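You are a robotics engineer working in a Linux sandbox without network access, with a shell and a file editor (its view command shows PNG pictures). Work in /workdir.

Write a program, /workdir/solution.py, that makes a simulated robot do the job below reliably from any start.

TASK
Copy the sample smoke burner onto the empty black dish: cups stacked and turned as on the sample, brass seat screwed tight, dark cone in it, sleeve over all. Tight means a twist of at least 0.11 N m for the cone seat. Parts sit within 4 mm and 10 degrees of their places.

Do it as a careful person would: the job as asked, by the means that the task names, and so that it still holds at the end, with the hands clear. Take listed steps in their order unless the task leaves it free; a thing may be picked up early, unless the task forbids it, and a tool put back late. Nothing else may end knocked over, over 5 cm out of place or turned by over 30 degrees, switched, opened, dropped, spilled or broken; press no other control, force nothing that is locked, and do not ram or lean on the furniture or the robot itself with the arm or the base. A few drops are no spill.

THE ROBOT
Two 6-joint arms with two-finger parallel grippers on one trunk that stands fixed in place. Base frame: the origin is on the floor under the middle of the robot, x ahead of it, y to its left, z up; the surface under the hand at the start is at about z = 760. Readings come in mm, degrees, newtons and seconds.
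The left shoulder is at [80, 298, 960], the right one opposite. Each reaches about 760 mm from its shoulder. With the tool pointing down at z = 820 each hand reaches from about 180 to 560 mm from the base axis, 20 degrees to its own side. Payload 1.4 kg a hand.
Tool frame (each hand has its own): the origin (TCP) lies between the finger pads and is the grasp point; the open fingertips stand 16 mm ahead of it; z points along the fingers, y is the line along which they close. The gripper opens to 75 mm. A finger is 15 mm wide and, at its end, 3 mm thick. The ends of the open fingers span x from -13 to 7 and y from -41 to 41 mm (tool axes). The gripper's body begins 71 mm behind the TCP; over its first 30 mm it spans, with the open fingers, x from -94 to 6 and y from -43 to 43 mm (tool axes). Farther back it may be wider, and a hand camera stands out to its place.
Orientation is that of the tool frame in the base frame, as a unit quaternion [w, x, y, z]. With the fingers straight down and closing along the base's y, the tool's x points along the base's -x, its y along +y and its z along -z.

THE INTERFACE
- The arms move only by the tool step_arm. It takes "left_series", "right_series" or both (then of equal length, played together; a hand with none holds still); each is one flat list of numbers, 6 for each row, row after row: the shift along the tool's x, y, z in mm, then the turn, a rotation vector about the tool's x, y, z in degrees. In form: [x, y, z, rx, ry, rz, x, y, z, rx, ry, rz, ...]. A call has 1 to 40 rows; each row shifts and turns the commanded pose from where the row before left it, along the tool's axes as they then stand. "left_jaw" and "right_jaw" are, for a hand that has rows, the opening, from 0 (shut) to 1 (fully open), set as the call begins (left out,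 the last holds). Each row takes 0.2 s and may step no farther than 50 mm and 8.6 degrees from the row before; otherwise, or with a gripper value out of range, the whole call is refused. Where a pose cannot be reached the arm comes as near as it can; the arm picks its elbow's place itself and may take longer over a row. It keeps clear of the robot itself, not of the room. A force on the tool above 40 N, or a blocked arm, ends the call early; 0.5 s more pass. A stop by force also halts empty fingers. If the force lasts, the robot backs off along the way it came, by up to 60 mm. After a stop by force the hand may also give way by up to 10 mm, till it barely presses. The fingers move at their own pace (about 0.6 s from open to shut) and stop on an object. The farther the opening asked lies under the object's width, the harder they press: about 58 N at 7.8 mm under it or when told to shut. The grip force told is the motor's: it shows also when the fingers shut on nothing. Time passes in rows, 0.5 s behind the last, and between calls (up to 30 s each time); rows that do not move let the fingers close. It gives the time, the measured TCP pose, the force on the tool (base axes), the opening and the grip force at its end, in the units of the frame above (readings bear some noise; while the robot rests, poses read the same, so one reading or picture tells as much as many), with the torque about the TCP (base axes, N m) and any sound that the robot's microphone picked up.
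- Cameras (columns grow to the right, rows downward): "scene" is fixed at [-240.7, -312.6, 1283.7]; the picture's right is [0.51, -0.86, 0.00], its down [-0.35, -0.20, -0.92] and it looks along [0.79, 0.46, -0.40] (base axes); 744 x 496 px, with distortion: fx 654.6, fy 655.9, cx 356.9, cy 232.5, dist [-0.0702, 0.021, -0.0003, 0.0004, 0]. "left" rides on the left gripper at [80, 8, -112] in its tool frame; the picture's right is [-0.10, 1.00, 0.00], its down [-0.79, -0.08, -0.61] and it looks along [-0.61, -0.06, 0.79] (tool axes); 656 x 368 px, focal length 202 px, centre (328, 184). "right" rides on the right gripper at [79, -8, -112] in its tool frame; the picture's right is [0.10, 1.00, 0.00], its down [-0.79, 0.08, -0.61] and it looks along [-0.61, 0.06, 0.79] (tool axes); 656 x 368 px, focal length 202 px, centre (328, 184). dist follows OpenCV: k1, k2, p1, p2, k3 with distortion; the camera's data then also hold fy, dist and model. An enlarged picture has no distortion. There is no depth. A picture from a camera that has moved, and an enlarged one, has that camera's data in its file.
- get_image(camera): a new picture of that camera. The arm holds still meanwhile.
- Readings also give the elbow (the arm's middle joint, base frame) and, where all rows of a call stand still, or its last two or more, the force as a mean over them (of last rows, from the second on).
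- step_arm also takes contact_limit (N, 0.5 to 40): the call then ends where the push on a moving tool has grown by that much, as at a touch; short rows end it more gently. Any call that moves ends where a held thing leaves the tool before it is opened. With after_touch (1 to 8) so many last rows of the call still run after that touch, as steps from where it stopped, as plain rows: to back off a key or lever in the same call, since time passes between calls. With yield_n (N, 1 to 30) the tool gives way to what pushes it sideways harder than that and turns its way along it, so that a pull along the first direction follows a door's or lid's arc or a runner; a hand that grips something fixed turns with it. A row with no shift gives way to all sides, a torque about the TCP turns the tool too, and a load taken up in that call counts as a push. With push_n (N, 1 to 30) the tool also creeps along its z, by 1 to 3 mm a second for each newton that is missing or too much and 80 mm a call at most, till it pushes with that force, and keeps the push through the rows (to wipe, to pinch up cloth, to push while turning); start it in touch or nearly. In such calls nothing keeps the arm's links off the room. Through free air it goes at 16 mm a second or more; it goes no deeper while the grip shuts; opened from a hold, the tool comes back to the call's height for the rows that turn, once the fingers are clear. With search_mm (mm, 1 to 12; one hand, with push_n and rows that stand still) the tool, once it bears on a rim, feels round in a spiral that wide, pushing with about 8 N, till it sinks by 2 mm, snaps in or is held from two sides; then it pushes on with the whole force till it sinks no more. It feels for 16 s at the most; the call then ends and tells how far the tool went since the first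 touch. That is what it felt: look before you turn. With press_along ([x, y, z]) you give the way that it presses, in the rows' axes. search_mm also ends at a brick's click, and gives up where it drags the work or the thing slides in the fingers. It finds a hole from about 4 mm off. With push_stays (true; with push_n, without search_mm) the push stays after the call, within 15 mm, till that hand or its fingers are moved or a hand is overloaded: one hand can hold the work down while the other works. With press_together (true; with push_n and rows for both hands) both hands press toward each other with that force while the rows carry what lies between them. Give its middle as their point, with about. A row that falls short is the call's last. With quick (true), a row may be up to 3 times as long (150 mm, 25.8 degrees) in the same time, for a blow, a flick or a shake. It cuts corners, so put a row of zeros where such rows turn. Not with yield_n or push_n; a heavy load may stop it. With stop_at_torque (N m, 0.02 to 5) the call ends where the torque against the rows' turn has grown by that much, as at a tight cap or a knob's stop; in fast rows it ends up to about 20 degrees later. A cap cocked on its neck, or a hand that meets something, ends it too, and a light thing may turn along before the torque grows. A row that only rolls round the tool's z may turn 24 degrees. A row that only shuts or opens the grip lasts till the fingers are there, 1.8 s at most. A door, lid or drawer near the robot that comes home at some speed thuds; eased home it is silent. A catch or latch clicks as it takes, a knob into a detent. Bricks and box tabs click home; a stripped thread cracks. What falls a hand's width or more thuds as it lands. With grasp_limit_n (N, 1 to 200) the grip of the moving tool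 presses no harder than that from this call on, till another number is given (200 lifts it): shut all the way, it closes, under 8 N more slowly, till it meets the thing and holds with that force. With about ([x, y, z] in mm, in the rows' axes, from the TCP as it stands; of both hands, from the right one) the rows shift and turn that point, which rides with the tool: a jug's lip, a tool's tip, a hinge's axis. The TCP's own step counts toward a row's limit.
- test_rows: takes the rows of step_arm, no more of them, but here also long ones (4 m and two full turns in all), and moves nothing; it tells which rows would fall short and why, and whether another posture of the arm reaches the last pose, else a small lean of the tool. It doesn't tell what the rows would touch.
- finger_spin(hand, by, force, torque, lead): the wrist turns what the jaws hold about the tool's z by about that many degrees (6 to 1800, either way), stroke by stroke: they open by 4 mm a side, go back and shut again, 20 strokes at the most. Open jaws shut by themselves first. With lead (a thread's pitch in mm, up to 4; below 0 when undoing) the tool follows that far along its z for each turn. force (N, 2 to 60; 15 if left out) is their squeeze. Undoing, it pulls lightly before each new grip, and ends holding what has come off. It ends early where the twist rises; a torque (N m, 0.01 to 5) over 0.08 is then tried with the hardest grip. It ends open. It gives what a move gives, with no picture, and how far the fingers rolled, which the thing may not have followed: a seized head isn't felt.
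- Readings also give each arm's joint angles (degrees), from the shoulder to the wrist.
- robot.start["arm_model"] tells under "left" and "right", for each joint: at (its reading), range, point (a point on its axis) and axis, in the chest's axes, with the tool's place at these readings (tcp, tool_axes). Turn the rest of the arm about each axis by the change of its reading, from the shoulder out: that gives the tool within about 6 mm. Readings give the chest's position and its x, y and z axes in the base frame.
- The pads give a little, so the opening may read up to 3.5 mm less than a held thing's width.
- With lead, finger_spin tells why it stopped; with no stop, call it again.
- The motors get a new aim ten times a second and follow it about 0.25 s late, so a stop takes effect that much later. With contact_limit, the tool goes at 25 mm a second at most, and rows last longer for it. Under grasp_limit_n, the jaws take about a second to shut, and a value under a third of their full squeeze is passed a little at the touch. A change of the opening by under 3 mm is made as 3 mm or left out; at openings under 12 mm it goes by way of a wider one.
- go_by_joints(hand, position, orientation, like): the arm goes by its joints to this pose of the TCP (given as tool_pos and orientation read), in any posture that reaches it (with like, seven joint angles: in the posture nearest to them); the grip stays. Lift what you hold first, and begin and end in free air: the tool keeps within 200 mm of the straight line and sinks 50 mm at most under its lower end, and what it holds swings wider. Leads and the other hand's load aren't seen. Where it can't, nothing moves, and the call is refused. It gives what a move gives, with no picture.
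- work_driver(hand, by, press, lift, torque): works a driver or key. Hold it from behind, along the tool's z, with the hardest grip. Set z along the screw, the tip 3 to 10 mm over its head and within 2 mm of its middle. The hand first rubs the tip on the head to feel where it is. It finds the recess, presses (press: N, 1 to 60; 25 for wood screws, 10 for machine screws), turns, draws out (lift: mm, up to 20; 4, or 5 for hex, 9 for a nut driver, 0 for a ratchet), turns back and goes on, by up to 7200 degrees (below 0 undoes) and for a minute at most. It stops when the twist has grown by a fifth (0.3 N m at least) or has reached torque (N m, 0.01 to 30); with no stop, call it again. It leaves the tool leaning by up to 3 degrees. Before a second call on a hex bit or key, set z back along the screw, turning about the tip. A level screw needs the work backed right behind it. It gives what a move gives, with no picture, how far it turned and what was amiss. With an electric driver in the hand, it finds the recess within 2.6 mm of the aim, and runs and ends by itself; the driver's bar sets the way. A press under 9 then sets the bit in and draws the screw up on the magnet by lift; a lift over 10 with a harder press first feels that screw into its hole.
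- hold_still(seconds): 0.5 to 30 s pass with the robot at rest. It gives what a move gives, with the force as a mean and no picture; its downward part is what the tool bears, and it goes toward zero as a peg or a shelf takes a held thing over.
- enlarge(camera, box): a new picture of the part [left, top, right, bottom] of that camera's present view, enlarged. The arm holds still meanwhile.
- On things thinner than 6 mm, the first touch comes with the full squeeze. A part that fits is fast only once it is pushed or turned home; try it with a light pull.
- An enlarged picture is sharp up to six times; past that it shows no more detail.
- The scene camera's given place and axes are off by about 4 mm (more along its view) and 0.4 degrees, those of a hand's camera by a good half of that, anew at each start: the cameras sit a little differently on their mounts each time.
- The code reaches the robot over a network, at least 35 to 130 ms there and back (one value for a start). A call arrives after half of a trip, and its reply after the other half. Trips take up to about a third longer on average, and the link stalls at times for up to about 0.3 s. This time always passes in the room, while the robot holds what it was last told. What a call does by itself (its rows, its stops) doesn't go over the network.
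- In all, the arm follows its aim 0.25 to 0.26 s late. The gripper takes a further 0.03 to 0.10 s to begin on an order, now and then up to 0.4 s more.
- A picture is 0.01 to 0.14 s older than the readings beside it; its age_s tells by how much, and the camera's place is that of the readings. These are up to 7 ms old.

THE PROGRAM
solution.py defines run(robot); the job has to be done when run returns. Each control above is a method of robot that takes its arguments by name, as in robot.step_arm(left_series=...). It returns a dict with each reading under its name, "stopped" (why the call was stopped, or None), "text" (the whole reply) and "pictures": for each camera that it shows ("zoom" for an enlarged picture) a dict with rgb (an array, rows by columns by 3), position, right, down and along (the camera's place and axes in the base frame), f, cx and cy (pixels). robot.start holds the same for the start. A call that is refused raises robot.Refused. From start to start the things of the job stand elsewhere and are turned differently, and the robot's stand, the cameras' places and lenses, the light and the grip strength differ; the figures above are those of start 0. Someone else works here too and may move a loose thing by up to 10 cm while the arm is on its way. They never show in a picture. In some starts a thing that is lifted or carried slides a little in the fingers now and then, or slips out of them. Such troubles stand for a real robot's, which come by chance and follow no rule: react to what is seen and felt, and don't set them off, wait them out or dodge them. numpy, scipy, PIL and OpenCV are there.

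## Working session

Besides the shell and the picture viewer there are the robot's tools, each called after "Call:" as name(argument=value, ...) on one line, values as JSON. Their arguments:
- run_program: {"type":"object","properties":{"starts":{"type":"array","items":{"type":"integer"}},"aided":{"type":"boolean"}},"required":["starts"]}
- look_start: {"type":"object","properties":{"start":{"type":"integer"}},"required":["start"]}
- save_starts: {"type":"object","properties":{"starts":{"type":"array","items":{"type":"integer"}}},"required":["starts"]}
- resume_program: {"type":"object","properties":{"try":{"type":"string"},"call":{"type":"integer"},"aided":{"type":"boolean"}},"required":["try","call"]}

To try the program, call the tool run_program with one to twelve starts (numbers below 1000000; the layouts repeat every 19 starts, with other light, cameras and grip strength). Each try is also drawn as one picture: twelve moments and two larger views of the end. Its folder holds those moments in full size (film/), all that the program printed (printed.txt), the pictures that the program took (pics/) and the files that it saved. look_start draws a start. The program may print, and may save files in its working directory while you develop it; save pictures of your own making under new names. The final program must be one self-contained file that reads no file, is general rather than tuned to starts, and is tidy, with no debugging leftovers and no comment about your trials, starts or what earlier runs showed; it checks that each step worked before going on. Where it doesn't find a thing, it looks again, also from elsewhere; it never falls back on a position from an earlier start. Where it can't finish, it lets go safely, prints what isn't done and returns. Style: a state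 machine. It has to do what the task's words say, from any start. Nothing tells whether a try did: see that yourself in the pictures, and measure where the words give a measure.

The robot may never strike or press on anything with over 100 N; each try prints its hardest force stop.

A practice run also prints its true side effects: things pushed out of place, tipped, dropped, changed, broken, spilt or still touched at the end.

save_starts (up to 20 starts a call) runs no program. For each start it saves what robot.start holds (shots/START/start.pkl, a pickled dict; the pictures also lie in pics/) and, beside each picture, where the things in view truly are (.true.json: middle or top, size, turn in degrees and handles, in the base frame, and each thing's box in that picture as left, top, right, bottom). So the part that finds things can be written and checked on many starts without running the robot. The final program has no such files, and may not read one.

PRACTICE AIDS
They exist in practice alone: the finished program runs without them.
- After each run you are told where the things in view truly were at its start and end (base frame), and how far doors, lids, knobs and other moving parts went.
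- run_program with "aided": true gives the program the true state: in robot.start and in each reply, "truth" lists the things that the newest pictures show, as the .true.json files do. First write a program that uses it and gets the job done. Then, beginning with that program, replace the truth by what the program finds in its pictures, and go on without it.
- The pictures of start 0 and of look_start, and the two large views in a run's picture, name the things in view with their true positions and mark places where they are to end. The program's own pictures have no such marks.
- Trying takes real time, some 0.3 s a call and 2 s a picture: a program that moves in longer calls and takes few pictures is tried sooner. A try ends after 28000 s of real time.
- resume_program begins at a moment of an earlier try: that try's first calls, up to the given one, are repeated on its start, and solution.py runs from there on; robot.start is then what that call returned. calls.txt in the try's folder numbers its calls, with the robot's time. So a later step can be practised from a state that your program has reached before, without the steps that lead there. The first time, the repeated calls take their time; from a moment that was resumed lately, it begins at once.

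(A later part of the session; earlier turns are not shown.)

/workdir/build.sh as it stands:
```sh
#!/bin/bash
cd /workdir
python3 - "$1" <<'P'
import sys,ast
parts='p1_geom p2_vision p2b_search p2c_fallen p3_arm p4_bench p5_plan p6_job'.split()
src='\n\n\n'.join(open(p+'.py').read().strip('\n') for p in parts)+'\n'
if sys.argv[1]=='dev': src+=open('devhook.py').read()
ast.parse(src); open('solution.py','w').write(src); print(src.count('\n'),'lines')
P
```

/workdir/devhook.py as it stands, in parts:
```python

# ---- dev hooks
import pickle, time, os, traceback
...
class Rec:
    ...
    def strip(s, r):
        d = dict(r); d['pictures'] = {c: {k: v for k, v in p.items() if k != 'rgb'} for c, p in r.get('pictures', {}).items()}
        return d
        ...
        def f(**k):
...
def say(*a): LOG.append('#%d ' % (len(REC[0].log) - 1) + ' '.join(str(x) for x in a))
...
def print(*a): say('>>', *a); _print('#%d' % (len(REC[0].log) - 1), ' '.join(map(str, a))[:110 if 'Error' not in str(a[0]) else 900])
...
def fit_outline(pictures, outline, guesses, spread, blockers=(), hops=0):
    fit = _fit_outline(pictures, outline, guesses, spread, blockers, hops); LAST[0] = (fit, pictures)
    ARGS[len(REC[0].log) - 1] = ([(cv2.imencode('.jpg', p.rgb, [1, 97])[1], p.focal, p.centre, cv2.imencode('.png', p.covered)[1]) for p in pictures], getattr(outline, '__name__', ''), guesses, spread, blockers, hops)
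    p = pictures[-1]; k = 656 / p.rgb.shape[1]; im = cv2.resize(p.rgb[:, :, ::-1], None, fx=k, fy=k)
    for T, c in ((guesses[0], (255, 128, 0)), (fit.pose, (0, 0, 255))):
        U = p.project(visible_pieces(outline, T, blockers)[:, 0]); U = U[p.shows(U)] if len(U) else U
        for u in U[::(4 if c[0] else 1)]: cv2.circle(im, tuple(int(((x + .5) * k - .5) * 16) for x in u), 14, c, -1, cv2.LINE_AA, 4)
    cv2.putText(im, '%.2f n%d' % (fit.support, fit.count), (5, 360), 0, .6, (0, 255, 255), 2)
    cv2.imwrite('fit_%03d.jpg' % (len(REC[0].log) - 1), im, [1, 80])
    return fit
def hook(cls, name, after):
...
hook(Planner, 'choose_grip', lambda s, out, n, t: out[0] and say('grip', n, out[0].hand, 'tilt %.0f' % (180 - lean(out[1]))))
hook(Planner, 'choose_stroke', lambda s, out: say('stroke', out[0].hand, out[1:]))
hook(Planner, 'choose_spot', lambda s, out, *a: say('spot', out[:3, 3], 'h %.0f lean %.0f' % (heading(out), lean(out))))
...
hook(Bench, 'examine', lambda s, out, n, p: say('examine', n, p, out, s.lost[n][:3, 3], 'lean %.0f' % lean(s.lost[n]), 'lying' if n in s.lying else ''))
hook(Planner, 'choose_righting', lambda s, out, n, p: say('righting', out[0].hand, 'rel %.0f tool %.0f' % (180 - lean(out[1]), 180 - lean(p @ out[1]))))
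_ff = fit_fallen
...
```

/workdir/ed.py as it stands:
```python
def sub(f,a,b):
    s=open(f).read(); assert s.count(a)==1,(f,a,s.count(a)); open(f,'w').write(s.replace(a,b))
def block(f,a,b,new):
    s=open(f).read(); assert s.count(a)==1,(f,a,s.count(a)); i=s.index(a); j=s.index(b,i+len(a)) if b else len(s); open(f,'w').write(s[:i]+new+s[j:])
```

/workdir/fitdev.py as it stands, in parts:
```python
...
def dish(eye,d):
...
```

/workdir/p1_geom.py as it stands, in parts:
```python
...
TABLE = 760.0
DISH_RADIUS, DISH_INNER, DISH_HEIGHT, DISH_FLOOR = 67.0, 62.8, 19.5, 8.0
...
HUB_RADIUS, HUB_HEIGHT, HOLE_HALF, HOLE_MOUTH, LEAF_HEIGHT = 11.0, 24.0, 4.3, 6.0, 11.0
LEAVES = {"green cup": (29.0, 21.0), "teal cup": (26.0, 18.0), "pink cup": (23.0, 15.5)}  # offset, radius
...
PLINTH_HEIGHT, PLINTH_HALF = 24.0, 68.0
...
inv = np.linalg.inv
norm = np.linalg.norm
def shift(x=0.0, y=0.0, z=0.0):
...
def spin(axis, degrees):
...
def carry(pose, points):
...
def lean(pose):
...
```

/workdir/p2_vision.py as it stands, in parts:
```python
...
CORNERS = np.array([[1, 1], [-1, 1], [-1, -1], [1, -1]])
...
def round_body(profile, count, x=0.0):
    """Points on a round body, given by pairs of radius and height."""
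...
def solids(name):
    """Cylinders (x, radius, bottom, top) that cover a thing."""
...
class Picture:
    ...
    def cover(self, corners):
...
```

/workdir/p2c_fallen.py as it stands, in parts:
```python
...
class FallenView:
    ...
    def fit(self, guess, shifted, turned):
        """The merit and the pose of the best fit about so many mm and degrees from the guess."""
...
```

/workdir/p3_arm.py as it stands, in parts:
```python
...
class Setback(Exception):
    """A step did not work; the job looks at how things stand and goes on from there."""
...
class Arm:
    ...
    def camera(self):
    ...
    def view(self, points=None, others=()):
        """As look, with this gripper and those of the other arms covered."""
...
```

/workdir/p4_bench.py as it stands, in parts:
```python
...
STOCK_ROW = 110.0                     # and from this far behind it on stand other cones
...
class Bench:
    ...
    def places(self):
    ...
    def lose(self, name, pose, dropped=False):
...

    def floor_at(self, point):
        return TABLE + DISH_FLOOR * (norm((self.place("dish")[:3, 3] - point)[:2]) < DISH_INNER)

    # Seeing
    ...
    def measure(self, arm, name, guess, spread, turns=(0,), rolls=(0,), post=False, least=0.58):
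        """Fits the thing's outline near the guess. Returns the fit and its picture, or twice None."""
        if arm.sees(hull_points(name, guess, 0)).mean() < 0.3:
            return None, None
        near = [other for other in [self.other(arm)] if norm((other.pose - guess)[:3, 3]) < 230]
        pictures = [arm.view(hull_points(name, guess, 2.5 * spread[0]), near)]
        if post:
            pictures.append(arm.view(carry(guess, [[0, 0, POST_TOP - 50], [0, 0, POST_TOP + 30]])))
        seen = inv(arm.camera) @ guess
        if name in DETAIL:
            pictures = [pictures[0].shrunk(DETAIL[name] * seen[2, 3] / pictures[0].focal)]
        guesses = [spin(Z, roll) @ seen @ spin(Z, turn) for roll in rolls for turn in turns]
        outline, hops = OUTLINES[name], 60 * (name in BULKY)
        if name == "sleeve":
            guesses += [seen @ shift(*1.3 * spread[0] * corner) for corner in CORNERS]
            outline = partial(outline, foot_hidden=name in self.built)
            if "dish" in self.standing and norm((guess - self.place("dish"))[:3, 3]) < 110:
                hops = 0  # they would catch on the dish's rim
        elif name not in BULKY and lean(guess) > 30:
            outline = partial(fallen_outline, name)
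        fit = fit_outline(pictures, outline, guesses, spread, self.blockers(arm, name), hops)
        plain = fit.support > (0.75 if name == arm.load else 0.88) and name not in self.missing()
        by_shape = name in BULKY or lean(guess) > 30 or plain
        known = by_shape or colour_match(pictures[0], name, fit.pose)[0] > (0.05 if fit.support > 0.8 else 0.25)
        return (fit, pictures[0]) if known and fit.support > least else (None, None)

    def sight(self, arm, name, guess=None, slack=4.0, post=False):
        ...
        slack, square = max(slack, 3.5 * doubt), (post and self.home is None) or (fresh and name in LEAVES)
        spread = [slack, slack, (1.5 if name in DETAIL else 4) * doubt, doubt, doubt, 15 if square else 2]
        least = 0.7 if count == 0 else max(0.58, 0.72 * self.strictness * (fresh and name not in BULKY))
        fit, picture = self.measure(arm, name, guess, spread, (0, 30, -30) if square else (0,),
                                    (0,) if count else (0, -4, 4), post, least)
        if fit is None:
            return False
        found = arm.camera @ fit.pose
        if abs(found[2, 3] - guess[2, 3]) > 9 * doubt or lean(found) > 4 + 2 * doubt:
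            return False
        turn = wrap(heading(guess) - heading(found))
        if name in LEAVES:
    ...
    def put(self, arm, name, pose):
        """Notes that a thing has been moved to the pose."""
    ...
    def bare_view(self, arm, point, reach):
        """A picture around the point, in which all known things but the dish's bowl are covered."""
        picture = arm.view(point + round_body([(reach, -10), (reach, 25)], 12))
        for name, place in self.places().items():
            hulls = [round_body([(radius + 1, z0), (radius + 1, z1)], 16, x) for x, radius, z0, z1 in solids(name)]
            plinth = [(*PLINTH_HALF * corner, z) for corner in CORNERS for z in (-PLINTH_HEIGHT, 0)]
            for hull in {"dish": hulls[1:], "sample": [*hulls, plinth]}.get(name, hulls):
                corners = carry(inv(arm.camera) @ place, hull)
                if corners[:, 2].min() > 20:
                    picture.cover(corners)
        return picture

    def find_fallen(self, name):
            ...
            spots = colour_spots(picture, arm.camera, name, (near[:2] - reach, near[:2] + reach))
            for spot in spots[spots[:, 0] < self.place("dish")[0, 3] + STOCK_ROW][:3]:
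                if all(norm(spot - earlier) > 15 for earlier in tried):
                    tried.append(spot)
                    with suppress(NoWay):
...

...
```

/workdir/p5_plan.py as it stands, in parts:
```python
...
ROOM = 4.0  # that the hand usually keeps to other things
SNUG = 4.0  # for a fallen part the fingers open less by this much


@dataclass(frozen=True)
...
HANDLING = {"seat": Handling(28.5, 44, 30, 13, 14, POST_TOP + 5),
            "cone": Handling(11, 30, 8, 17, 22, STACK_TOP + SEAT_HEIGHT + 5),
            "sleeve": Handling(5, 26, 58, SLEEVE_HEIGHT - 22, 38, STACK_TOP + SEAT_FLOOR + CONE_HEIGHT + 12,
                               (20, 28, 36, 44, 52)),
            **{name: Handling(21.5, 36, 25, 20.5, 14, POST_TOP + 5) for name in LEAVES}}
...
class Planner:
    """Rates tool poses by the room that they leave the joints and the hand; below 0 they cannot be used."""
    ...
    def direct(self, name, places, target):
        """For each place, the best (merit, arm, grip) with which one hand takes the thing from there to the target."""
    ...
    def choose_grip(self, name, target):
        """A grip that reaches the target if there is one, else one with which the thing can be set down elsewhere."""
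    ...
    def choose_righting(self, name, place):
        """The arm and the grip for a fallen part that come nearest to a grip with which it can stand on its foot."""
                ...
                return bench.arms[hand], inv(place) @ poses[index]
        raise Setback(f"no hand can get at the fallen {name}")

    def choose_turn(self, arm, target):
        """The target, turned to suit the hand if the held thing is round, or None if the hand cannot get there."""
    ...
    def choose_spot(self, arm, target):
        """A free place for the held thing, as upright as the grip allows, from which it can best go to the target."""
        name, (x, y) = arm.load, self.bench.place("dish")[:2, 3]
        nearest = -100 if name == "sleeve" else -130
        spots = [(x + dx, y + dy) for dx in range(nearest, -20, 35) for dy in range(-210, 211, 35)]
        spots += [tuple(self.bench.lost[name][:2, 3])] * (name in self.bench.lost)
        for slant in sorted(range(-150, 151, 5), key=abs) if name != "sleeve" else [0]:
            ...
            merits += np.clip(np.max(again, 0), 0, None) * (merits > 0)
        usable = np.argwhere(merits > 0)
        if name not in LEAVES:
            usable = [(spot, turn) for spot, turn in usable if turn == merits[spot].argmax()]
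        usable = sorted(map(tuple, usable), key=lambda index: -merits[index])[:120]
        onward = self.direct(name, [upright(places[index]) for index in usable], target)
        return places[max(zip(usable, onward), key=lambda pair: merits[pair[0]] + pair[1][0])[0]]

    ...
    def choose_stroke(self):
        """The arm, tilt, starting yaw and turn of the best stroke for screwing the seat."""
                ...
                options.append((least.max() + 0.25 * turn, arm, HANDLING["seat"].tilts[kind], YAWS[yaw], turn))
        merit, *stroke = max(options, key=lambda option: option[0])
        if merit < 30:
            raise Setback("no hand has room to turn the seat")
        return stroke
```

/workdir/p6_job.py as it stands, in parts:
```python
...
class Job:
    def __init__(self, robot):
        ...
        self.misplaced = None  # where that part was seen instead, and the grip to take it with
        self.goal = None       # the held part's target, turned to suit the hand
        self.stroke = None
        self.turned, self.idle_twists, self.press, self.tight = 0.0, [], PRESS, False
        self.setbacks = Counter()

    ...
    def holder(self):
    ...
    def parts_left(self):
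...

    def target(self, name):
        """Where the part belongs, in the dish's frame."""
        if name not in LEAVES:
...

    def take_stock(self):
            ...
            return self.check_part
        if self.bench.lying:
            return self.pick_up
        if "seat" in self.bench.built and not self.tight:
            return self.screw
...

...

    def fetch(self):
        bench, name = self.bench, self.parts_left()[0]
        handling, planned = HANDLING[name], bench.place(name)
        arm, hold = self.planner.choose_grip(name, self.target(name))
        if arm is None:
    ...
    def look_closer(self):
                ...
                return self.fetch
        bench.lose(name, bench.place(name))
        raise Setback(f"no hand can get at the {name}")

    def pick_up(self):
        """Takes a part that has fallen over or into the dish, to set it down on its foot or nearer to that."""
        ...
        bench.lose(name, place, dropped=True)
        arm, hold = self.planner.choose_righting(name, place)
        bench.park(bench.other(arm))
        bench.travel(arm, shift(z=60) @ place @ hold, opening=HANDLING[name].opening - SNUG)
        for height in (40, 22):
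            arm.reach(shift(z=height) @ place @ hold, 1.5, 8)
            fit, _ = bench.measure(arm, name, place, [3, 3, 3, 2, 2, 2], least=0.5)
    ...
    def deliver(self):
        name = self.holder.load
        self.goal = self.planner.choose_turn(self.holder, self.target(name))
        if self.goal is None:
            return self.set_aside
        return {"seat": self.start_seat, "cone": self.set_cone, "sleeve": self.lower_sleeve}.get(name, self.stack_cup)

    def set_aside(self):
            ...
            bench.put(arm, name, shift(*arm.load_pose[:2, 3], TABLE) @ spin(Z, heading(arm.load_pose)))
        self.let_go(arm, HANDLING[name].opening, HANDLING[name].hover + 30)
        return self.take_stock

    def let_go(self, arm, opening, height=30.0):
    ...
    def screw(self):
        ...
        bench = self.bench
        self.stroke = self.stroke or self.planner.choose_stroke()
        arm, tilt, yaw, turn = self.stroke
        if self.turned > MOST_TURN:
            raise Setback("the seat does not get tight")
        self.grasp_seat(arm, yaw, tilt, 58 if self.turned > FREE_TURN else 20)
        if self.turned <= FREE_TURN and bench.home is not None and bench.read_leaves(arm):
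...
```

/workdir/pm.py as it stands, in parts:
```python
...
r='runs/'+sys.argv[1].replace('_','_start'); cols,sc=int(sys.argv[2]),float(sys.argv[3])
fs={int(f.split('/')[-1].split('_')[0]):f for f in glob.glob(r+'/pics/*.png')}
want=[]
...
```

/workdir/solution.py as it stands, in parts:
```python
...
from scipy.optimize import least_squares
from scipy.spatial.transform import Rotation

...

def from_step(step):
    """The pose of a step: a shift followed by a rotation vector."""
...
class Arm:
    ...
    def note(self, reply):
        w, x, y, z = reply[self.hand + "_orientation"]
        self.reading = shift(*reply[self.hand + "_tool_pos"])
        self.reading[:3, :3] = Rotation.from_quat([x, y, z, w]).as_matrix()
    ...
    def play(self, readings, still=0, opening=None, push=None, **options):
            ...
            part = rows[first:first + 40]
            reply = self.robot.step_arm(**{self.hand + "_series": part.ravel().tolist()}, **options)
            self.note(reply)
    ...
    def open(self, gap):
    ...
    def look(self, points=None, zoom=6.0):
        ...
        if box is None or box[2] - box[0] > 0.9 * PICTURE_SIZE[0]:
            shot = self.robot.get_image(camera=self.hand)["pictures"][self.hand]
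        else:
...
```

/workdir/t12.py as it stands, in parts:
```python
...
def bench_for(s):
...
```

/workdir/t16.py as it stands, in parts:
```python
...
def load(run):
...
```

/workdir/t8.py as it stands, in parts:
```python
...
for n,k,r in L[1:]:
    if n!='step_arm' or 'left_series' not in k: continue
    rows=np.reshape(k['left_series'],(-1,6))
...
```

```bash
cd /workdir && cat > replay.py <<'P'
#!/usr/bin/env python3
# replay.py RUN(028_69) ncalls : replays recorded pictures through the dev build (readings approximated)
import sys,glob,json,pickle,os,cv2,numpy as np
run=os.path.abspath('runs/'+sys.argv[1].replace('_','_start')); N=int(sys.argv[2])
start=pickle.load(open('shots/%s/start.pkl'%sys.argv[1].split('_')[1],'rb'))
src=open(run+'/solution.py').read()
if 'dev hooks' not in src: src+=open('devhook.py').read()
os.makedirs('v/replay',exist_ok=True); os.chdir('v/replay'); G={'__name__':'sol'}; sys.modules['sol']=type(sys)('sol'); exec(compile(src,'sol','exec'),G)
files=[f for f in sorted(glob.glob(run+'/pics/*.png'),key=lambda f:int(f.split('/')[-1].split('_')[0])) if '/000_' not in f]
kinds=[l.split()[3] for l in open(run+'/calls.txt')]
def shot(f):
    d=json.load(open(f[:-4]+'.json')); d['rgb']=cv2.imread(f)[:,:,::-1].copy(); return d
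for c in start['pictures']: start['pictures'][c].update(shot(f'{run}/pics/000_{c}.png'))
class Done(BaseException): pass
class R:
    Refused=KeyError
    def __init__(s): s.start=start; s.n=0; s.k=0; s.state=dict(start); s.cmd={}
    def tick(s,kind):
        if s.n>=N or kinds[s.n]!=kind: print('stop at',s.n,kind,kinds[s.n]); raise Done
        s.n+=1
    def pic(s,key):
        d=shot(files[s.k]); s.k+=1; return dict(s.state,pictures={key:d},text='',stopped=None)
    def get_image(s,camera): s.tick('get_image'); return s.pic(camera)
    def enlarge(s,camera,box): s.tick('enlarge'); return s.pic('zoom')
    def step_arm(s,**k):
        s.tick('step_arm'); h='left' if 'left_series' in k else 'right'
        if h not in s.cmd:
            w,x,y,z=start[h+'_orientation']; T=G['shift'](*start[h+'_tool_pos']); T[:3,:3]=G['Rotation'].from_quat([x,y,z,w]).as_matrix(); s.cmd[h]=T
        for r in np.reshape(k[h+'_series'],(-1,6)): s.cmd[h]=s.cmd[h]@G['from_step'](r)
        T=s.cmd[h]; x,y,z,w=G['Rotation'].from_matrix(T[:3,:3]).as_quat()
        s.state[h+'_tool_pos']=list(T[:3,3]); s.state[h+'_orientation']=[w,x,y,z]
        return dict(s.state,pictures={},text='',stopped=None)
try: G['run'](R())
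except Done: pass
P
time python3 replay.py 028_69 125; grep -v "cand\|scene\|leaf\| NO " v/replay/trace.txt | sed -e 's/  */ /g' | cut -c1-230 | grep -v "cup" | tail -42
```

```text
#107 read_dish: the dish is not where it was
#121 read_dish: the dish is not where it was
stop at 125 step_arm step_arm
#0 == begin t 0
#2 == survey t 0
#7 l dish OK sup 0.80 n180 col 0.56 d [-11.4 3.7 11.2 0.1] at [470.6 -22.3 771.2] h 0 lean 0.9 
#19 l dish OK sup 0.73 n210 col 0.62 d [-2.8 -2.4 3.4 -0.5] at [468.2 -16.2 763.4] h -0 lean 0.5 
#25 l sample OK sup 0.92 n153 col 0.47 d [ 6.7 -6.9 8.8 0.1] at [502.7 137.1 792.8] h 0 lean 4.1 
#33 l dish OK sup 0.97 n215 col 0.74 d [ 2.1 19.1 5.7 2.0] at [466.5 -0.8 765.7] h -1 lean 4.4 
#45 l dish OK sup 0.98 n215 col 0.74 d [ 1.5 5.1 -2.7 0.1] at [466.5 10.2 757.3] h 2 lean 1.5 
#53 l sleeve OK sup 0.90 n220 col 0.92 d [ 1.5 -2.0 -2.1 0.1] at [ 461.5 -166.0 757.9] h 0 lean 0.6 
#54 l seat OK sup 0.87 n110 col 0.84 d [ 1.6 -1.8 0.1 0.0] at [ 325.6 -229.8 760.1] h 0 lean 0.4 
#55 l cone OK sup 0.87 n60 col 1.00 d [-0.3 0.5 -0.0 0.1] at [339.7 -49.5 760.0] h 0 lean 0.5 
#60 r dish OK sup 1.00 n196 col 0.81 d [-0.0 2.3 2.6 -4.1] at [447.9 -1.7 762.6] h -2 lean 1.8 
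#61 r sleeve OK sup 0.78 n163 col 0.75 d [-8.7 1.6 -1.6 0.0] at [ 444.9 -168.8 758.4] h -1 lean 0.5 
#70 r dish OK sup 1.00 n189 col 0.59 d [ 0.9 0.7 1.3 -0.0] at [451.6 -0.4 761.3] h 1 lean 0.2 
#71 r sleeve OK sup 0.85 n175 col 0.82 d [ 0.2 -0.9 -0.5 0.1] at [ 449.3 -168.5 759.5] h 2 lean 0.3 
#74 r sample OK sup 0.81 n152 col 0.51 d [ 1.5 -1.0 -0.8 0.0] at [489.5 157.0 783.2] h 0 lean 0.3 
#76 r dish OK sup 0.95 n205 col 0.69 d [ 0.5 -4.7 -2.7 -1.0] at [451.9 -4.5 757.3] h -0 lean 0.6 
#77 r sample OK sup 0.89 n28 col 0.00 d [-0.6 -1.4 -0.2 0.0] at [487.9 154.7 783.8] h 0 lean 0.1 
#78 r sleeve OK sup 0.84 n167 col 0.84 d [-0.8 0.9 -1.5 -0.0] at [ 447.4 -168.6 758.5] h 2 lean 0.4 
#84 r dish OK sup 0.99 n215 col 0.64 d [-0.4 -0.9 -0.8 -0.4] at [450.6 -2.0 759.2] h -0 lean 0.3 
#85 r sample OK sup 0.78 n157 col 0.68 d [ 2.0 2.2 -2.9 -0.0] at [489.4 157.6 781.1] h 0 lean 0.2 
#86 r sleeve OK sup 0.81 n119 col 0.23 d [ 0.3 -0.3 -1.6 -0.0] at [ 448.1 -168.3 758.4] h 2 lean 0.0 
#90 == read_sample t 0
#93 l sample OK sup 0.94 n143 col 0.43 d [-2.6 -9.3 0.0 0.0] at [486.6 148.5 784.0] h 0 lean 1.0 
#96 l sample OK sup 0.88 n148 col 0.50 d [0.3 2.1 0.9 0.0] at [486.9 150.6 784.9] h 0 lean 1.0 
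#99 l sample OK sup 0.89 n143 col 0.28 d [ 1.0 0.0 2.9 -0.0] at [487.9 150.7 786.9] h 0 lean 0.4 
#100 == read_dish t 0
#105 l dish OK sup 0.98 n348 col 0.66 d [-0.7 -8.5 8.1 0.9] at [449.6 -9.6 768.1] h 1 lean 2.1 
#107 l dish OK sup 0.98 n348 col 0.61 d [ -0.7 -8.5 8.2 -89.0] at [449.6 -9.5 768.2] h -89 lean 2.1 
#107 >> read_dish: the dish is not where it was
#107 == recover t 0
#109 == search t 0
#113 r dish OK sup 0.98 n214 col 0.82 d [-0.5 1.2 0.7 0.5] at [449.8 0.2 760.7] h 0 lean 0.1 
#113 == read_dish t 0
#119 l dish OK sup 0.98 n349 col 0.66 d [-0.2 -9.6 8.1 0.5] at [449.5 -9.4 768.1] h 1 lean 2.1 
#121 l dish OK sup 0.98 n348 col 0.65 d [-0.2 -9.6 8.1 0.5] at [449.5 -9.5 768.1] h 1 lean 2.1 
#121 >> read_dish: the dish is not where it was
#121 == recover t 0
#123 == search t 0
real	0m28.659s
user	0m27.913s
sys	0m0.500s
```

```bash
cd /workdir && cat e9.py | head -70; sed -n 1,75p p1_geom.py; grep -n "def solids" -A22 p*.py
```

```text
def run(robot):
    r = REC[0] = Rec(robot); job = Job(r); bench = job.bench
    rng = np.random.default_rng(int(abs(robot.start['left_tool_pos'][0] * 10 + robot.start['right_tool_pos'][1] * 1000)))
    def until_fetch(state):
        for _ in range(22):
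            say('==', state.__name__)
            try: state = state()
            except (Setback, robot.Refused) as e: print(state.__name__, e); state = job.recover
            if state.__name__ == 'fetch': return True
    try:
        job.design = [("green cup", 0), ("teal cup", -90), ("pink cup", 180)]; job.read_dish = lambda: setattr(bench, 'home', bench.place('dish')) or job.take_stock
        until_fetch(job.begin)
        x, y = bench.place("dish")[:2, 3]
        bench.back_row = [(x + BACK_ROW + 1000, y - 40, 1000, BACK_ROW_TOP)]
        for name in rng.permutation([str(rng.choice(list(LEAVES))), "seat", "cone"]):
            name = str(name)
            try:
                h = HANDLING[name]; place = bench.place(name)
                merits = np.array([job.planner.taking(arm, name, place) for arm in bench.arms])
                hand, *index = np.unravel_index(merits.argmax(), merits.shape)
                arm, hold = bench.arms[hand], grips(name)[0][tuple(index)]
                bench.park(bench.other(arm))
                bench.travel(arm, shift(z=h.hover + 30) @ place @ hold, opening=h.opening + 6)
                bench.confirm(arm, name)
                job.grasp(arm, name, bench.place(name), hold)
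                arm.rise(100)
                if rng.random() < 0.3:
                    d = (place - bench.place('dish'))[:2, 3]; d = bench.place('dish')[:2, 3] + 40 * d / norm(d) - arm.load_pose[:2, 3]
                    bench.travel(arm, arm.attainable(shift(*d, 10) @ arm.pose))
                p = arm.load_pose[:3, 3]
                for k in range(1500):
                    R = from_step(np.r_[0, 0, 0, rng.normal(size=3) * 70])
                    goal = shift(*p) @ R @ shift(*-p) @ arm.pose
                    if lean(goal @ arm.held) < 110 * (1 - k / 2500) or arm.margin(goal) < 3: continue
                    way = arm.sweep(goal)
                    if arm.margin(way).min() > 3 and arm.clearance(way, bench.obstacles(), 60).min() > 8:
                        arm.follow(way, still=2); break
                say('drop', name, 'lean %.0f' % lean(arm.load_pose), arm.load_pose[:3, 3])
                arm.open(50); arm.load = None; bench.lose(name, arm.load_pose, True); arm.rise(40)
                ok = until_fetch(job.take_stock); print('RESULT', name, ok)
                if not ok: break
            except (Setback, robot.Refused) as e:
                print('setback', name, e); break
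    except Exception: say(traceback.format_exc()); _print(traceback.format_exc()[-150:])
    finally:
        pickle.dump(r.log, open('log.pkl', 'wb')); pickle.dump((FITS, SCANS), open('fits.pkl', 'wb')); open('trace.txt', 'w').write('\n'.join(LOG) + '\n')
"""Builds a copy of the sample smoke burner on the empty dish.

Lengths are in mm and angles in degrees; poses are 4 x 4 matrices. A thing's frame stands at the middle
of its foot with z up; for a cup that is the foot of its hub, and x points to its leaf.
"""
import itertools
from collections import Counter
from contextlib import suppress
from dataclasses import dataclass
from functools import cache, partial

import cv2
import numpy as np
from scipy.ndimage import gaussian_filter
from scipy.optimize import least_squares
from scipy.spatial.transform import Rotation

# ---------------------------------------------------------------------------------------------------
# The things
# ---------------------------------------------------------------------------------------------------

TABLE = 760.0
DISH_RADIUS, DISH_INNER, DISH_HEIGHT, DISH_FLOOR = 67.0, 62.8, 19.5, 8.0
BOSS_RADIUS, BOSS_TOP = 12.0, 17.6
POST_HALF, POST_SHOULDER, STUD_RADIUS, POST_TOP = 4.0, 85.4, 3.0, 99.0
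HUB_RADIUS, HUB_HEIGHT, HOLE_HALF, HOLE_MOUTH, LEAF_HEIGHT = 11.0, 24.0, 4.3, 6.0, 11.0
LEAVES = {"green cup": (29.0, 21.0), "teal cup": (26.0, 18.0), "pink cup": (23.0, 15.5)}  # offset, radius
SEAT_RADIUS, SEAT_INNER, NECK_RADIUS = 14.5, 11.1, 9.0
SEAT_HEIGHT, SEAT_NECK, SEAT_FLOOR = 19.0, 7.0, 14.6
CONE_RADIUS, CONE_HEIGHT = 8.65, 31.5
CONE_PROFILE = [(7.4, 0.0), (CONE_RADIUS, 1.9), (3.5, 29.2), (1.8, CONE_HEIGHT)]  # radius, height
SLEEVE_RADIUS, SLEEVE_WALL, SLEEVE_HEIGHT, SLEEVE_BAND = 58.2, 3.0, 140.0, 5.0
SLEEVE_WEIGHT = 2.5  # N
PLINTH_HEIGHT, PLINTH_HALF = 24.0, 68.0
STACK_TOP = BOSS_TOP + len(LEAVES) * HUB_HEIGHT


# ---------------------------------------------------------------------------------------------------
# Poses and kinematics (all of it works on stacks of poses, too)
# ---------------------------------------------------------------------------------------------------

X, Y, Z = range(3)
inv = np.linalg.inv
norm = np.linalg.norm


def shift(x=0.0, y=0.0, z=0.0):
    step = np.stack(np.broadcast_arrays(x, y, z), -1)
    pose = np.tile(np.eye(4), step.shape[:-1] + (1, 1))
    pose[..., :3, 3] = step
    return pose


def spin(axis, degrees):
    angle = np.radians(np.asarray(degrees, float))
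    pose = np.tile(np.eye(4), angle.shape + (1, 1))
    i, j = (axis + 1) % 3, (axis + 2) % 3
    pose[..., i, i] = pose[..., j, j] = np.cos(angle)
    pose[..., j, i], pose[..., i, j] = np.sin(angle), -np.sin(angle)
    return pose


def from_step(step):
    """The pose of a step: a shift followed by a rotation vector."""
    pose = shift(*step[:3])
    pose[:3, :3] = Rotation.from_rotvec(step[3:], degrees=True).as_matrix()
    return pose


def to_step(pose):
    return np.concatenate([pose[..., :3, 3], Rotation.from_matrix(pose[..., :3, :3]).as_rotvec(degrees=True)], -1)


def carry(pose, points):
    return np.asarray(points) @ np.swapaxes(pose[..., :3, :3], -1, -2) + pose[..., None, :3, 3]
p2_vision.py:128:def solids(name):
p2_vision.py-129-    """Cylinders (x, radius, bottom, top) that cover a thing."""
p2_vision.py-130-    if name in LEAVES:
p2_vision.py-131-        offset, radius = LEAVES[name]
p2_vision.py-132-        return [(0, HUB_RADIUS + 0.5, 0, HUB_HEIGHT), (offset, radius + 1.5, 0, LEAF_HEIGHT)]
p2_vision.py-133-    return {"seat": [(0, SEAT_RADIUS + 0.5, 0, SEAT_HEIGHT)],
p2_vision.py-134-            "cone": [(0, CONE_RADIUS, 0, 15), (0, 6.5, 15, CONE_HEIGHT)],
p2_vision.py-135-            "sleeve": [(0, SLEEVE_RADIUS, 0, SLEEVE_HEIGHT)],
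p2_vision.py-136-            "dish": [(0, DISH_RADIUS, 0, DISH_HEIGHT), (0, BOSS_RADIUS, 0, BOSS_TOP), (0, 6, 0, POST_TOP)],
p2_vision.py-137-            "sample": [(0, DISH_RADIUS + 3, -PLINTH_HEIGHT, DISH_HEIGHT),
p2_vision.py-138-                       (0, SLEEVE_RADIUS, 0, DISH_FLOOR + SLEEVE_HEIGHT)]}[name]
p2_vision.py-139-
p2_vision.py-140-
p2_vision.py-141-OUTLINES = {"dish": dish_outline, "seat": seat_outline, "cone": cone_outline, "sleeve": sleeve_outline,
p2_vision.py-142-            "sample": sample_outline, **{name: cup_outline for name in LEAVES}}
p2_vision.py-143-
p2_vision.py-144-
p2_vision.py-145-# ---------------------------------------------------------------------------------------------------
p2_vision.py-146-# Pictures, and fitting outlines to them
p2_vision.py-147-# ---------------------------------------------------------------------------------------------------
p2_vision.py-148-
p2_vision.py-149-def camera_pose(shot):
p2_vision.py-150-    pose = shift(*shot["position"])
```

```bash
cd /workdir && cat runs/027_start51/printed.txt | cut -c1-140; cat runs/027_start53/printed.txt | cut -c1-140; grep -n "moved\|not where" runs/027_start51/trace.txt | head -5; cat t12.py | head -40
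```

```text
#84 read_dish: the sleeve has been moved
#270 look_closer: no hand can get at the seat
#281 look_closer: no hand can get at the seat
#292 look_closer: no hand can get at the seat
#303 look_closer: no hand can get at the seat
#314 look_closer: no hand can get at the seat
#318 not done: the seat is not in its place; the cone is not in its place; the sleeve is not in its place; the seat
#246 start_seat: the right arm stopped early (stopped in row 12 (right hand): the held thing left the tool; the com
#263 check_part: the seat is not on the dish
#397 search: cannot find the seat
#536 search: cannot find the seat
#673 search: cannot find the seat
#812 search: cannot find the seat
#950 search: cannot find the seat
#953 not done: the seat is not in its place; the cone is not in its place; the sleeve is not in its place; the seat
92:#84 >> read_dish: the sleeve has been moved
from lib import *
for f in ('p4_bench.py','p5_plan.py'): exec(open(f).read())
import time
class R: pass
def bench_for(s):
    r=R(); r.start=pickle.load(open('shots/%d/start.pkl'%s,'rb')); b=Bench(r); A=trueat(s)
    if 'sample' not in A: sh=r.start['pictures']['scene']; A['sample']=shift(*scan(Picture.of(sh),camera_pose(sh),'sample',SEARCH_AREA)[0][1:],786)@spin(Z,heading(A['dish']))
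    for n,p in A.items(): b.put(b.arms[0],n,p)
    d=A['dish']; b.back_row=[(d[0,3]+BACK_ROW+1000,d[1,3]-40,1000,BACK_ROW_TOP)]
    return b,A
if __name__=='__main__':
  for s in range(19):
    b,A=bench_for(s); P=Planner(b); out='%2d'%s; t=time.time()
    for n,tg in (('green cup',shift(z=18)),('teal cup',shift(z=42)@spin(Z,-90)),('pink cup',shift(z=66)@spin(Z,180)),('seat',shift(z=90)),('cone',shift(z=103)),('sleeve',shift(z=5))):
        m,arm,g=P.direct(n,[b.place(n)],tg)[0]; out+=' | %s %s %3.0f t%2.0f'%(n[:4],arm.hand[0],m,180-lean(g))
        if m<0:
            try:
                arm,g=P.choose_grip(n,tg); arm.load,arm.held=n,inv(g); b.lose(n,b.place(n)); sp=P.choose_spot(arm,tg); arm.load=None; b.put(arm,n,sp)
                m,a2,g=P.direct(n,[sp],tg)[0]; out+=' ->%s%s %.0f'%(arm.hand[0],a2.hand[0],m)
            except Setback as e: out+=' !!'+str(e); arm.load=None
        b.standing.pop(n,None); b.built[n]=tg
        if n=='seat': a,tl,y,tu=P.choose_stroke(); out+=' [%s t%d %d]'%(a.hand[0],tl,tu)
    print(out,'%.0fs'%(time.time()-t))
```

```bash
cd /workdir && python3 - <<'P'
from ed import *
# a clear sight of the dish is believed even where the arm's model puts it too high
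sub('p4_bench.py','''        if abs(found[2, 3] - guess[2, 3]) > 9 * doubt or lean(found) > 4 + 2 * doubt:
            return False
''','''        leeway = max(doubt, 1.6 * (name in ("dish", "sample") and fit.support > 0.88))
        if abs(found[2, 3] - guess[2, 3]) > 9 * leeway or lean(found) > 4 + 2 * leeway:
            return False
''')
# parts that have fallen into a leaf
sub('p4_bench.py','''    def floor_at(self, point):
        return TABLE + DISH_FLOOR * (norm((self.place("dish")[:3, 3] - point)[:2]) < DISH_INNER)
''','''    def leaves(self):
        """The middles of the rims of the leaves on the dish."""
        return {name: carry(self.place(name), [[offset + 4, 0, LEAF_HEIGHT]])[0]
                for name, (offset, _) in LEAVES.items() if name in self.built}

    def leaf_at(self, point):
        return next((name for name, rim in self.leaves().items()
                     if norm((point - rim)[:2]) < LEAVES[name][1] and -6 < (point - rim)[2] < 20), None)

    def floor_at(self, point):
        if self.leaf_at(point):
            return self.leaves()[self.leaf_at(point)][2] - 3
        return TABLE + DISH_FLOOR * (norm((self.place("dish")[:3, 3] - point)[:2]) < DISH_INNER)
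''')
sub('p4_bench.py','''        """A picture around the point, in which all known things but the dish's bowl are covered."""
        picture = arm.view(point + round_body([(reach, -10), (reach, 25)], 12))
        for name, place in self.places().items():
            hulls = [round_body([(radius + 1, z0), (radius + 1, z1)], 16, x) for x, radius, z0, z1 in solids(name)]
            plinth = [(*PLINTH_HALF * corner, z) for corner in CORNERS for z in (-PLINTH_HEIGHT, 0)]
            for hull in {"dish": hulls[1:], "sample": [*hulls, plinth]}.get(name, hulls):
                corners = carry(inv(arm.camera) @ place, hull)
                if corners[:, 2].min() > 20:
                    picture.cover(corners)
        return picture
''','''        """A picture around the point, in which all known things but the bowl or leaf under it are covered."""
        picture, leaf = arm.view(point + round_body([(reach, -10), (reach, 25)], 12)), self.leaf_at(point)
        farthest = norm(arm.camera[:3, 3] - point) - 5 if leaf else np.inf
        for name, place in self.places().items():
            hulls = [round_body([(radius + 1, z0), (radius + 1, z1)], 16, x) for x, radius, z0, z1 in solids(name)]
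            plinth = [(*PLINTH_HALF * corner, z) for corner in CORNERS for z in (-PLINTH_HEIGHT, 0)]
            for hull in {"dish": hulls[1:], "sample": [*hulls, plinth], leaf: hulls[:1]}.get(name, hulls):
                corners = carry(inv(arm.camera) @ place, hull)
                if corners[:, 2].min() > 20 and norm(corners.mean(0)) < farthest:
                    picture.cover(corners)
        return picture
''')
sub('p4_bench.py','''            for spot in spots[spots[:, 0] < self.place("dish")[0, 3] + STOCK_ROW][:3]:
                if all(norm(spot - earlier) > 15 for earlier in tried):
''','''            spots = list(spots[spots[:, 0] < self.place("dish")[0, 3] + STOCK_ROW][:3])
            if name in self.dropped and turn == 50:
                spots += [rim + [0, 0, 5] for rim in self.leaves().values()]
            for spot in spots:
                if all(norm(spot - earlier) > 15 for earlier in tried):
''')
# the sleeve in the way
sub('p5_plan.py','''        raise Setback(f"no hand can get at the fallen {name}")
''','''        return None, None
''')
sub('p5_plan.py','''        nearest = -100 if name == "sleeve" else -130
        spots = [(x + dx, y + dy) for dx in range(nearest, -20, 35) for dy in range(-210, 211, 35)]
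''','''        nearest, rightmost = (-100, -315) if name == "sleeve" else (-130, -210)
        spots = [(x + nearest + dx, y + dy) for dx in range(0, 106, 35) for dy in range(rightmost, 211, 35)]
''')
sub('p5_plan.py','''        usable = np.argwhere(merits > 0)
        if name not in LEAVES:
''','''        usable = np.argwhere(merits > 0)
        if name == "sleeve":
            for place in (*self.bench.places().values(), *self.bench.lying.values()):
                merits -= np.maximum(SLEEVE_BERTH - norm(spots - place[:2, 3], axis=1), 0)[:, None]
        if name not in LEAVES:
''')
sub('p5_plan.py','''SNUG = 4.0  # for a fallen part the fingers open less by this much
''','''SNUG = 4.0  # for a fallen part the fingers open less by this much
SLEEVE_BERTH = 150.0  # nearer than this to a place, the sleeve may be in the way of the hands
''')
sub('p5_plan.py','''        merit, *stroke = max(options, key=lambda option: option[0])
        if merit < 30:
            raise Setback("no hand has room to turn the seat")
        return stroke
''','''        merit, *stroke = max(options, key=lambda option: option[0])
        return stroke if merit > 30 else None
''')
sub('p6_job.py','''        self.goal = None       # the held part's target, turned to suit the hand
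''','''        self.goal = None       # the held part's target, turned to suit the hand
        self.crowded = False   # whether the sleeve has to be set aside, as it leaves the hands no room
''')
sub('p6_job.py','''    def target(self, name):
''','''    def next_part(self):
        return "sleeve" if self.crowded else self.parts_left()[0]

    def note_crowding(self, place):
        """After no hand has found room at a place: is the sleeve near enough to be to blame?"""
        sleeve = self.bench.place("sleeve") if "sleeve" in self.bench.standing else place
        self.crowded = 0 < norm((sleeve - place)[:2, 3]) < SLEEVE_BERTH + 20

    def target(self, name):
''')
sub('p6_job.py','''        if self.bench.lying:
            return self.pick_up
''','''        if self.crowded:
            return self.fetch
        if self.bench.lying:
            return self.pick_up
''')
sub('p6_job.py','''    def fetch(self):
        bench, name = self.bench, self.parts_left()[0]
''','''    def fetch(self):
        bench, name = self.bench, self.next_part()
''')
sub('p6_job.py','''        bench, name = self.bench, self.parts_left()[0]
        with suppress(NoWay):
''','''        bench, name = self.bench, self.next_part()
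        with suppress(NoWay):
''')
sub('p6_job.py','''        bench.lose(name, bench.place(name))
        raise Setback(f"no hand can get at the {name}")
''','''        bench.lose(name, bench.place(name))
        self.note_crowding(bench.lost[name])
        raise Setback(f"no hand can get at the {name}")
''')
sub('p6_job.py','''        arm, hold = self.planner.choose_righting(name, place)
''','''        arm, hold = self.planner.choose_righting(name, place)
        if arm is None:
            self.note_crowding(place)
            raise Setback(f"no hand can get at the fallen {name}")
''')
sub('p6_job.py','''        name = self.holder.load
        self.goal = self.planner.choose_turn(self.holder, self.target(name))
        if self.goal is None:
            return self.set_aside
''','''        name = self.holder.load
        self.goal = None if self.crowded else self.planner.choose_turn(self.holder, self.target(name))
        if self.goal is None:
            return self.set_aside
''')
sub('p6_job.py','''        self.let_go(arm, HANDLING[name].opening, HANDLING[name].hover + 30)
        return self.take_stock
''','''        self.crowded &= name != "sleeve"
        self.let_go(arm, HANDLING[name].opening, HANDLING[name].hover + 30)
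        return self.take_stock
''')
sub('p6_job.py','''        self.stroke = self.stroke or self.planner.choose_stroke()
''','''        self.stroke = self.stroke or self.planner.choose_stroke()
        if self.stroke is None:
            self.note_crowding(bench.place("dish"))
            raise Setback("no hand has room to turn the seat")
''')
sub('devhook.py',"hook(Planner, 'choose_stroke', lambda s, out: say(","hook(Planner, 'choose_stroke', lambda s, out: out and say(")
sub('devhook.py',"lambda s, out, n, p: say('righting'","lambda s, out, n, p: out[0] and say('righting'")
P
cat > t40.py <<'P'
# offline: one loose thing is shifted by 50-100 mm; does the planner still get every part onto the dish?
from t12 import *
import sys
T=(('green cup',shift(z=18)),('teal cup',shift(z=42)@spin(Z,-90)),('pink cup',shift(z=66)@spin(Z,180)),('seat',shift(z=90)),('cone',shift(z=103)),('sleeve',shift(z=5)))
def overlap(b,n,p):
    for o,q in b.places().items():
        if o==n: continue
        for x,r,_,_ in solids(n):
            for x2,r2,_,_ in solids(o):
                if norm((p@shift(x)-q@shift(x2))[:2,3])<r+r2+(22 if 'sample' in (n,o) else 6): return True
    d=b.place('dish'); return p[0,3]-solids(n)[0][1]<d[0,3]-195 or p[0,3]+solids(n)[0][1]>d[0,3]+80
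def aside(b,P,n,tg):
    arm,g=P.choose_grip(n,tg)
    if arm is None: return False
    arm.load,arm.held=n,inv(g); b.lose(n,b.place(n))
    try: sp=P.choose_spot(arm,tg)
    except Setback: sp=None
    arm.load=None; b.put(arm,n,b.lost[n] if sp is None else sp); return sp is not None
rng=np.random.default_rng(int(sys.argv[1]))
for it in range(int(sys.argv[2])):
    s=int(rng.integers(19)); b,A=bench_for(s); P=Planner(b); mv=str(rng.choice(sys.argv[3].split(',')))
    if mv=='cup': mv=str(rng.choice(list(LEAVES)))
    for k in range(200):
        a=rng.uniform(0,6.283); r=rng.uniform(50,100); p=shift(r*np.cos(a),r*np.sin(a))@b.place(mv)
        if not overlap(b,mv,p): break
    else: continue
    b.put(b.arms[0],mv,p); out=''
    for n,tg in T:
        P.least_room=4
        for k in range(5):
            if P.direct(n,[b.place(n)],tg)[0][0]>0: break
            if P.choose_grip(n,tg)[0] is None:
                P.least_room=max(P.least_room-3,-1.5); out+=' closer(%s)'%n
                if P.choose_grip(n,tg)[0] is None and 0<norm((b.place('sleeve')-b.place(n))[:2,3])<170:
                    out+=' SLEEVE:%s@%.0f'%(aside(b,P,'sleeve',T[-1][1]),norm((b.place('sleeve')-b.place(n))[:2,3]))
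            else: out+=' aside(%s):%s'%(n,aside(b,P,n,tg))
        else: out+=' FAIL '+n; break
        b.standing.pop(n,None); b.built[n]=tg
        if n=='seat' and P.choose_stroke() is None: out+=' NOSTROKE'
    if out: print(s,mv,(p-b.place('dish'))[:2,3].round(),out,flush=True)
print('done')
P
(OMP_NUM_THREADS=1 timeout 560 python3 t40.py 1 70 sleeve > v/t40a.txt 2>&1 & OMP_NUM_THREADS=1 timeout 560 python3 t40.py 2 70 cup,seat,cone,sample,dish > v/t40b.txt 2>&1; wait); cat v/t40a.txt; echo; cat v/t40b.txt
```

```text
9 sleeve [ -12. -172.]  closer(seat) SLEEVE:True@329
4 sleeve [ -14. -274.]  aside(teal cup):True
16 sleeve [-128. -218.]  closer(seat) SLEEVE:True@151
15 sleeve [ -35. -136.]  aside(green cup):True
2 sleeve [ -27. -244.]  aside(pink cup):True
1 sleeve [ -41. -182.]  aside(green cup):True
11 sleeve [ -30. -228.]  closer(seat) SLEEVE:True@155
13 sleeve [   3. -233.]  aside(pink cup):True
13 sleeve [ -69. -218.]  aside(pink cup):True closer(seat) SLEEVE:True@154
4 sleeve [  16. -245.]  aside(teal cup):True
11 sleeve [ -17. -219.]  closer(seat)
17 sleeve [  15. -184.]  closer(cone) SLEEVE:True@215
1 sleeve [  -7. -226.]  aside(green cup):True
11 sleeve [ -24. -211.]  closer(seat) SLEEVE:True@155
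8 sleeve [ -38. -182.]  closer(seat) SLEEVE:True@161
1 sleeve [ -26. -216.]  aside(green cup):True
4 sleeve [ -30. -269.]  aside(teal cup):True
2 sleeve [  11. -320.]  aside(pink cup):True
4 sleeve [   6. -250.]  aside(teal cup):True
13 sleeve [ -51. -130.]  aside(pink cup):True
10 sleeve [ -32. -214.]  aside(green cup):True closer(cone)
12 sleeve [ -42. -245.]  closer(seat) SLEEVE:True@166
4 sleeve [  -8. -257.]  aside(teal cup):True
1 sleeve [   2. -231.]  aside(green cup):True
17 sleeve [ -14. -188.]  closer(cone) SLEEVE:True@215
done

1 teal cup [-141.  140.]  aside(green cup):True
13 cone [-82.  80.]  aside(pink cup):True
5 dish [0. 0.]  aside(green cup):True
10 cone [ 36. -75.]  closer(cone)
13 sample [  1. 223.]  aside(pink cup):True
4 pink cup [-178.  -40.]  aside(teal cup):True
12 cone [ -64. -127.]  closer(cone) SLEEVE:True@191
13 green cup [-179.  -47.]  aside(pink cup):True
4 cone [-178.  143.]  aside(teal cup):True
12 cone [-28. -88.]  closer(cone) SLEEVE:True@238
done
```

```bash
cd /workdir && ./build.sh dev && python3 lint.py; awk 'length>120' p[1-6]*.py
```

```text
2509 lines
unused ['NFIT', '__getattr__', '_nudge', 'os']
_cand unused local {'picture'}
strip unused local {'s'}
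undefined set()
blank3 [] [15]
```

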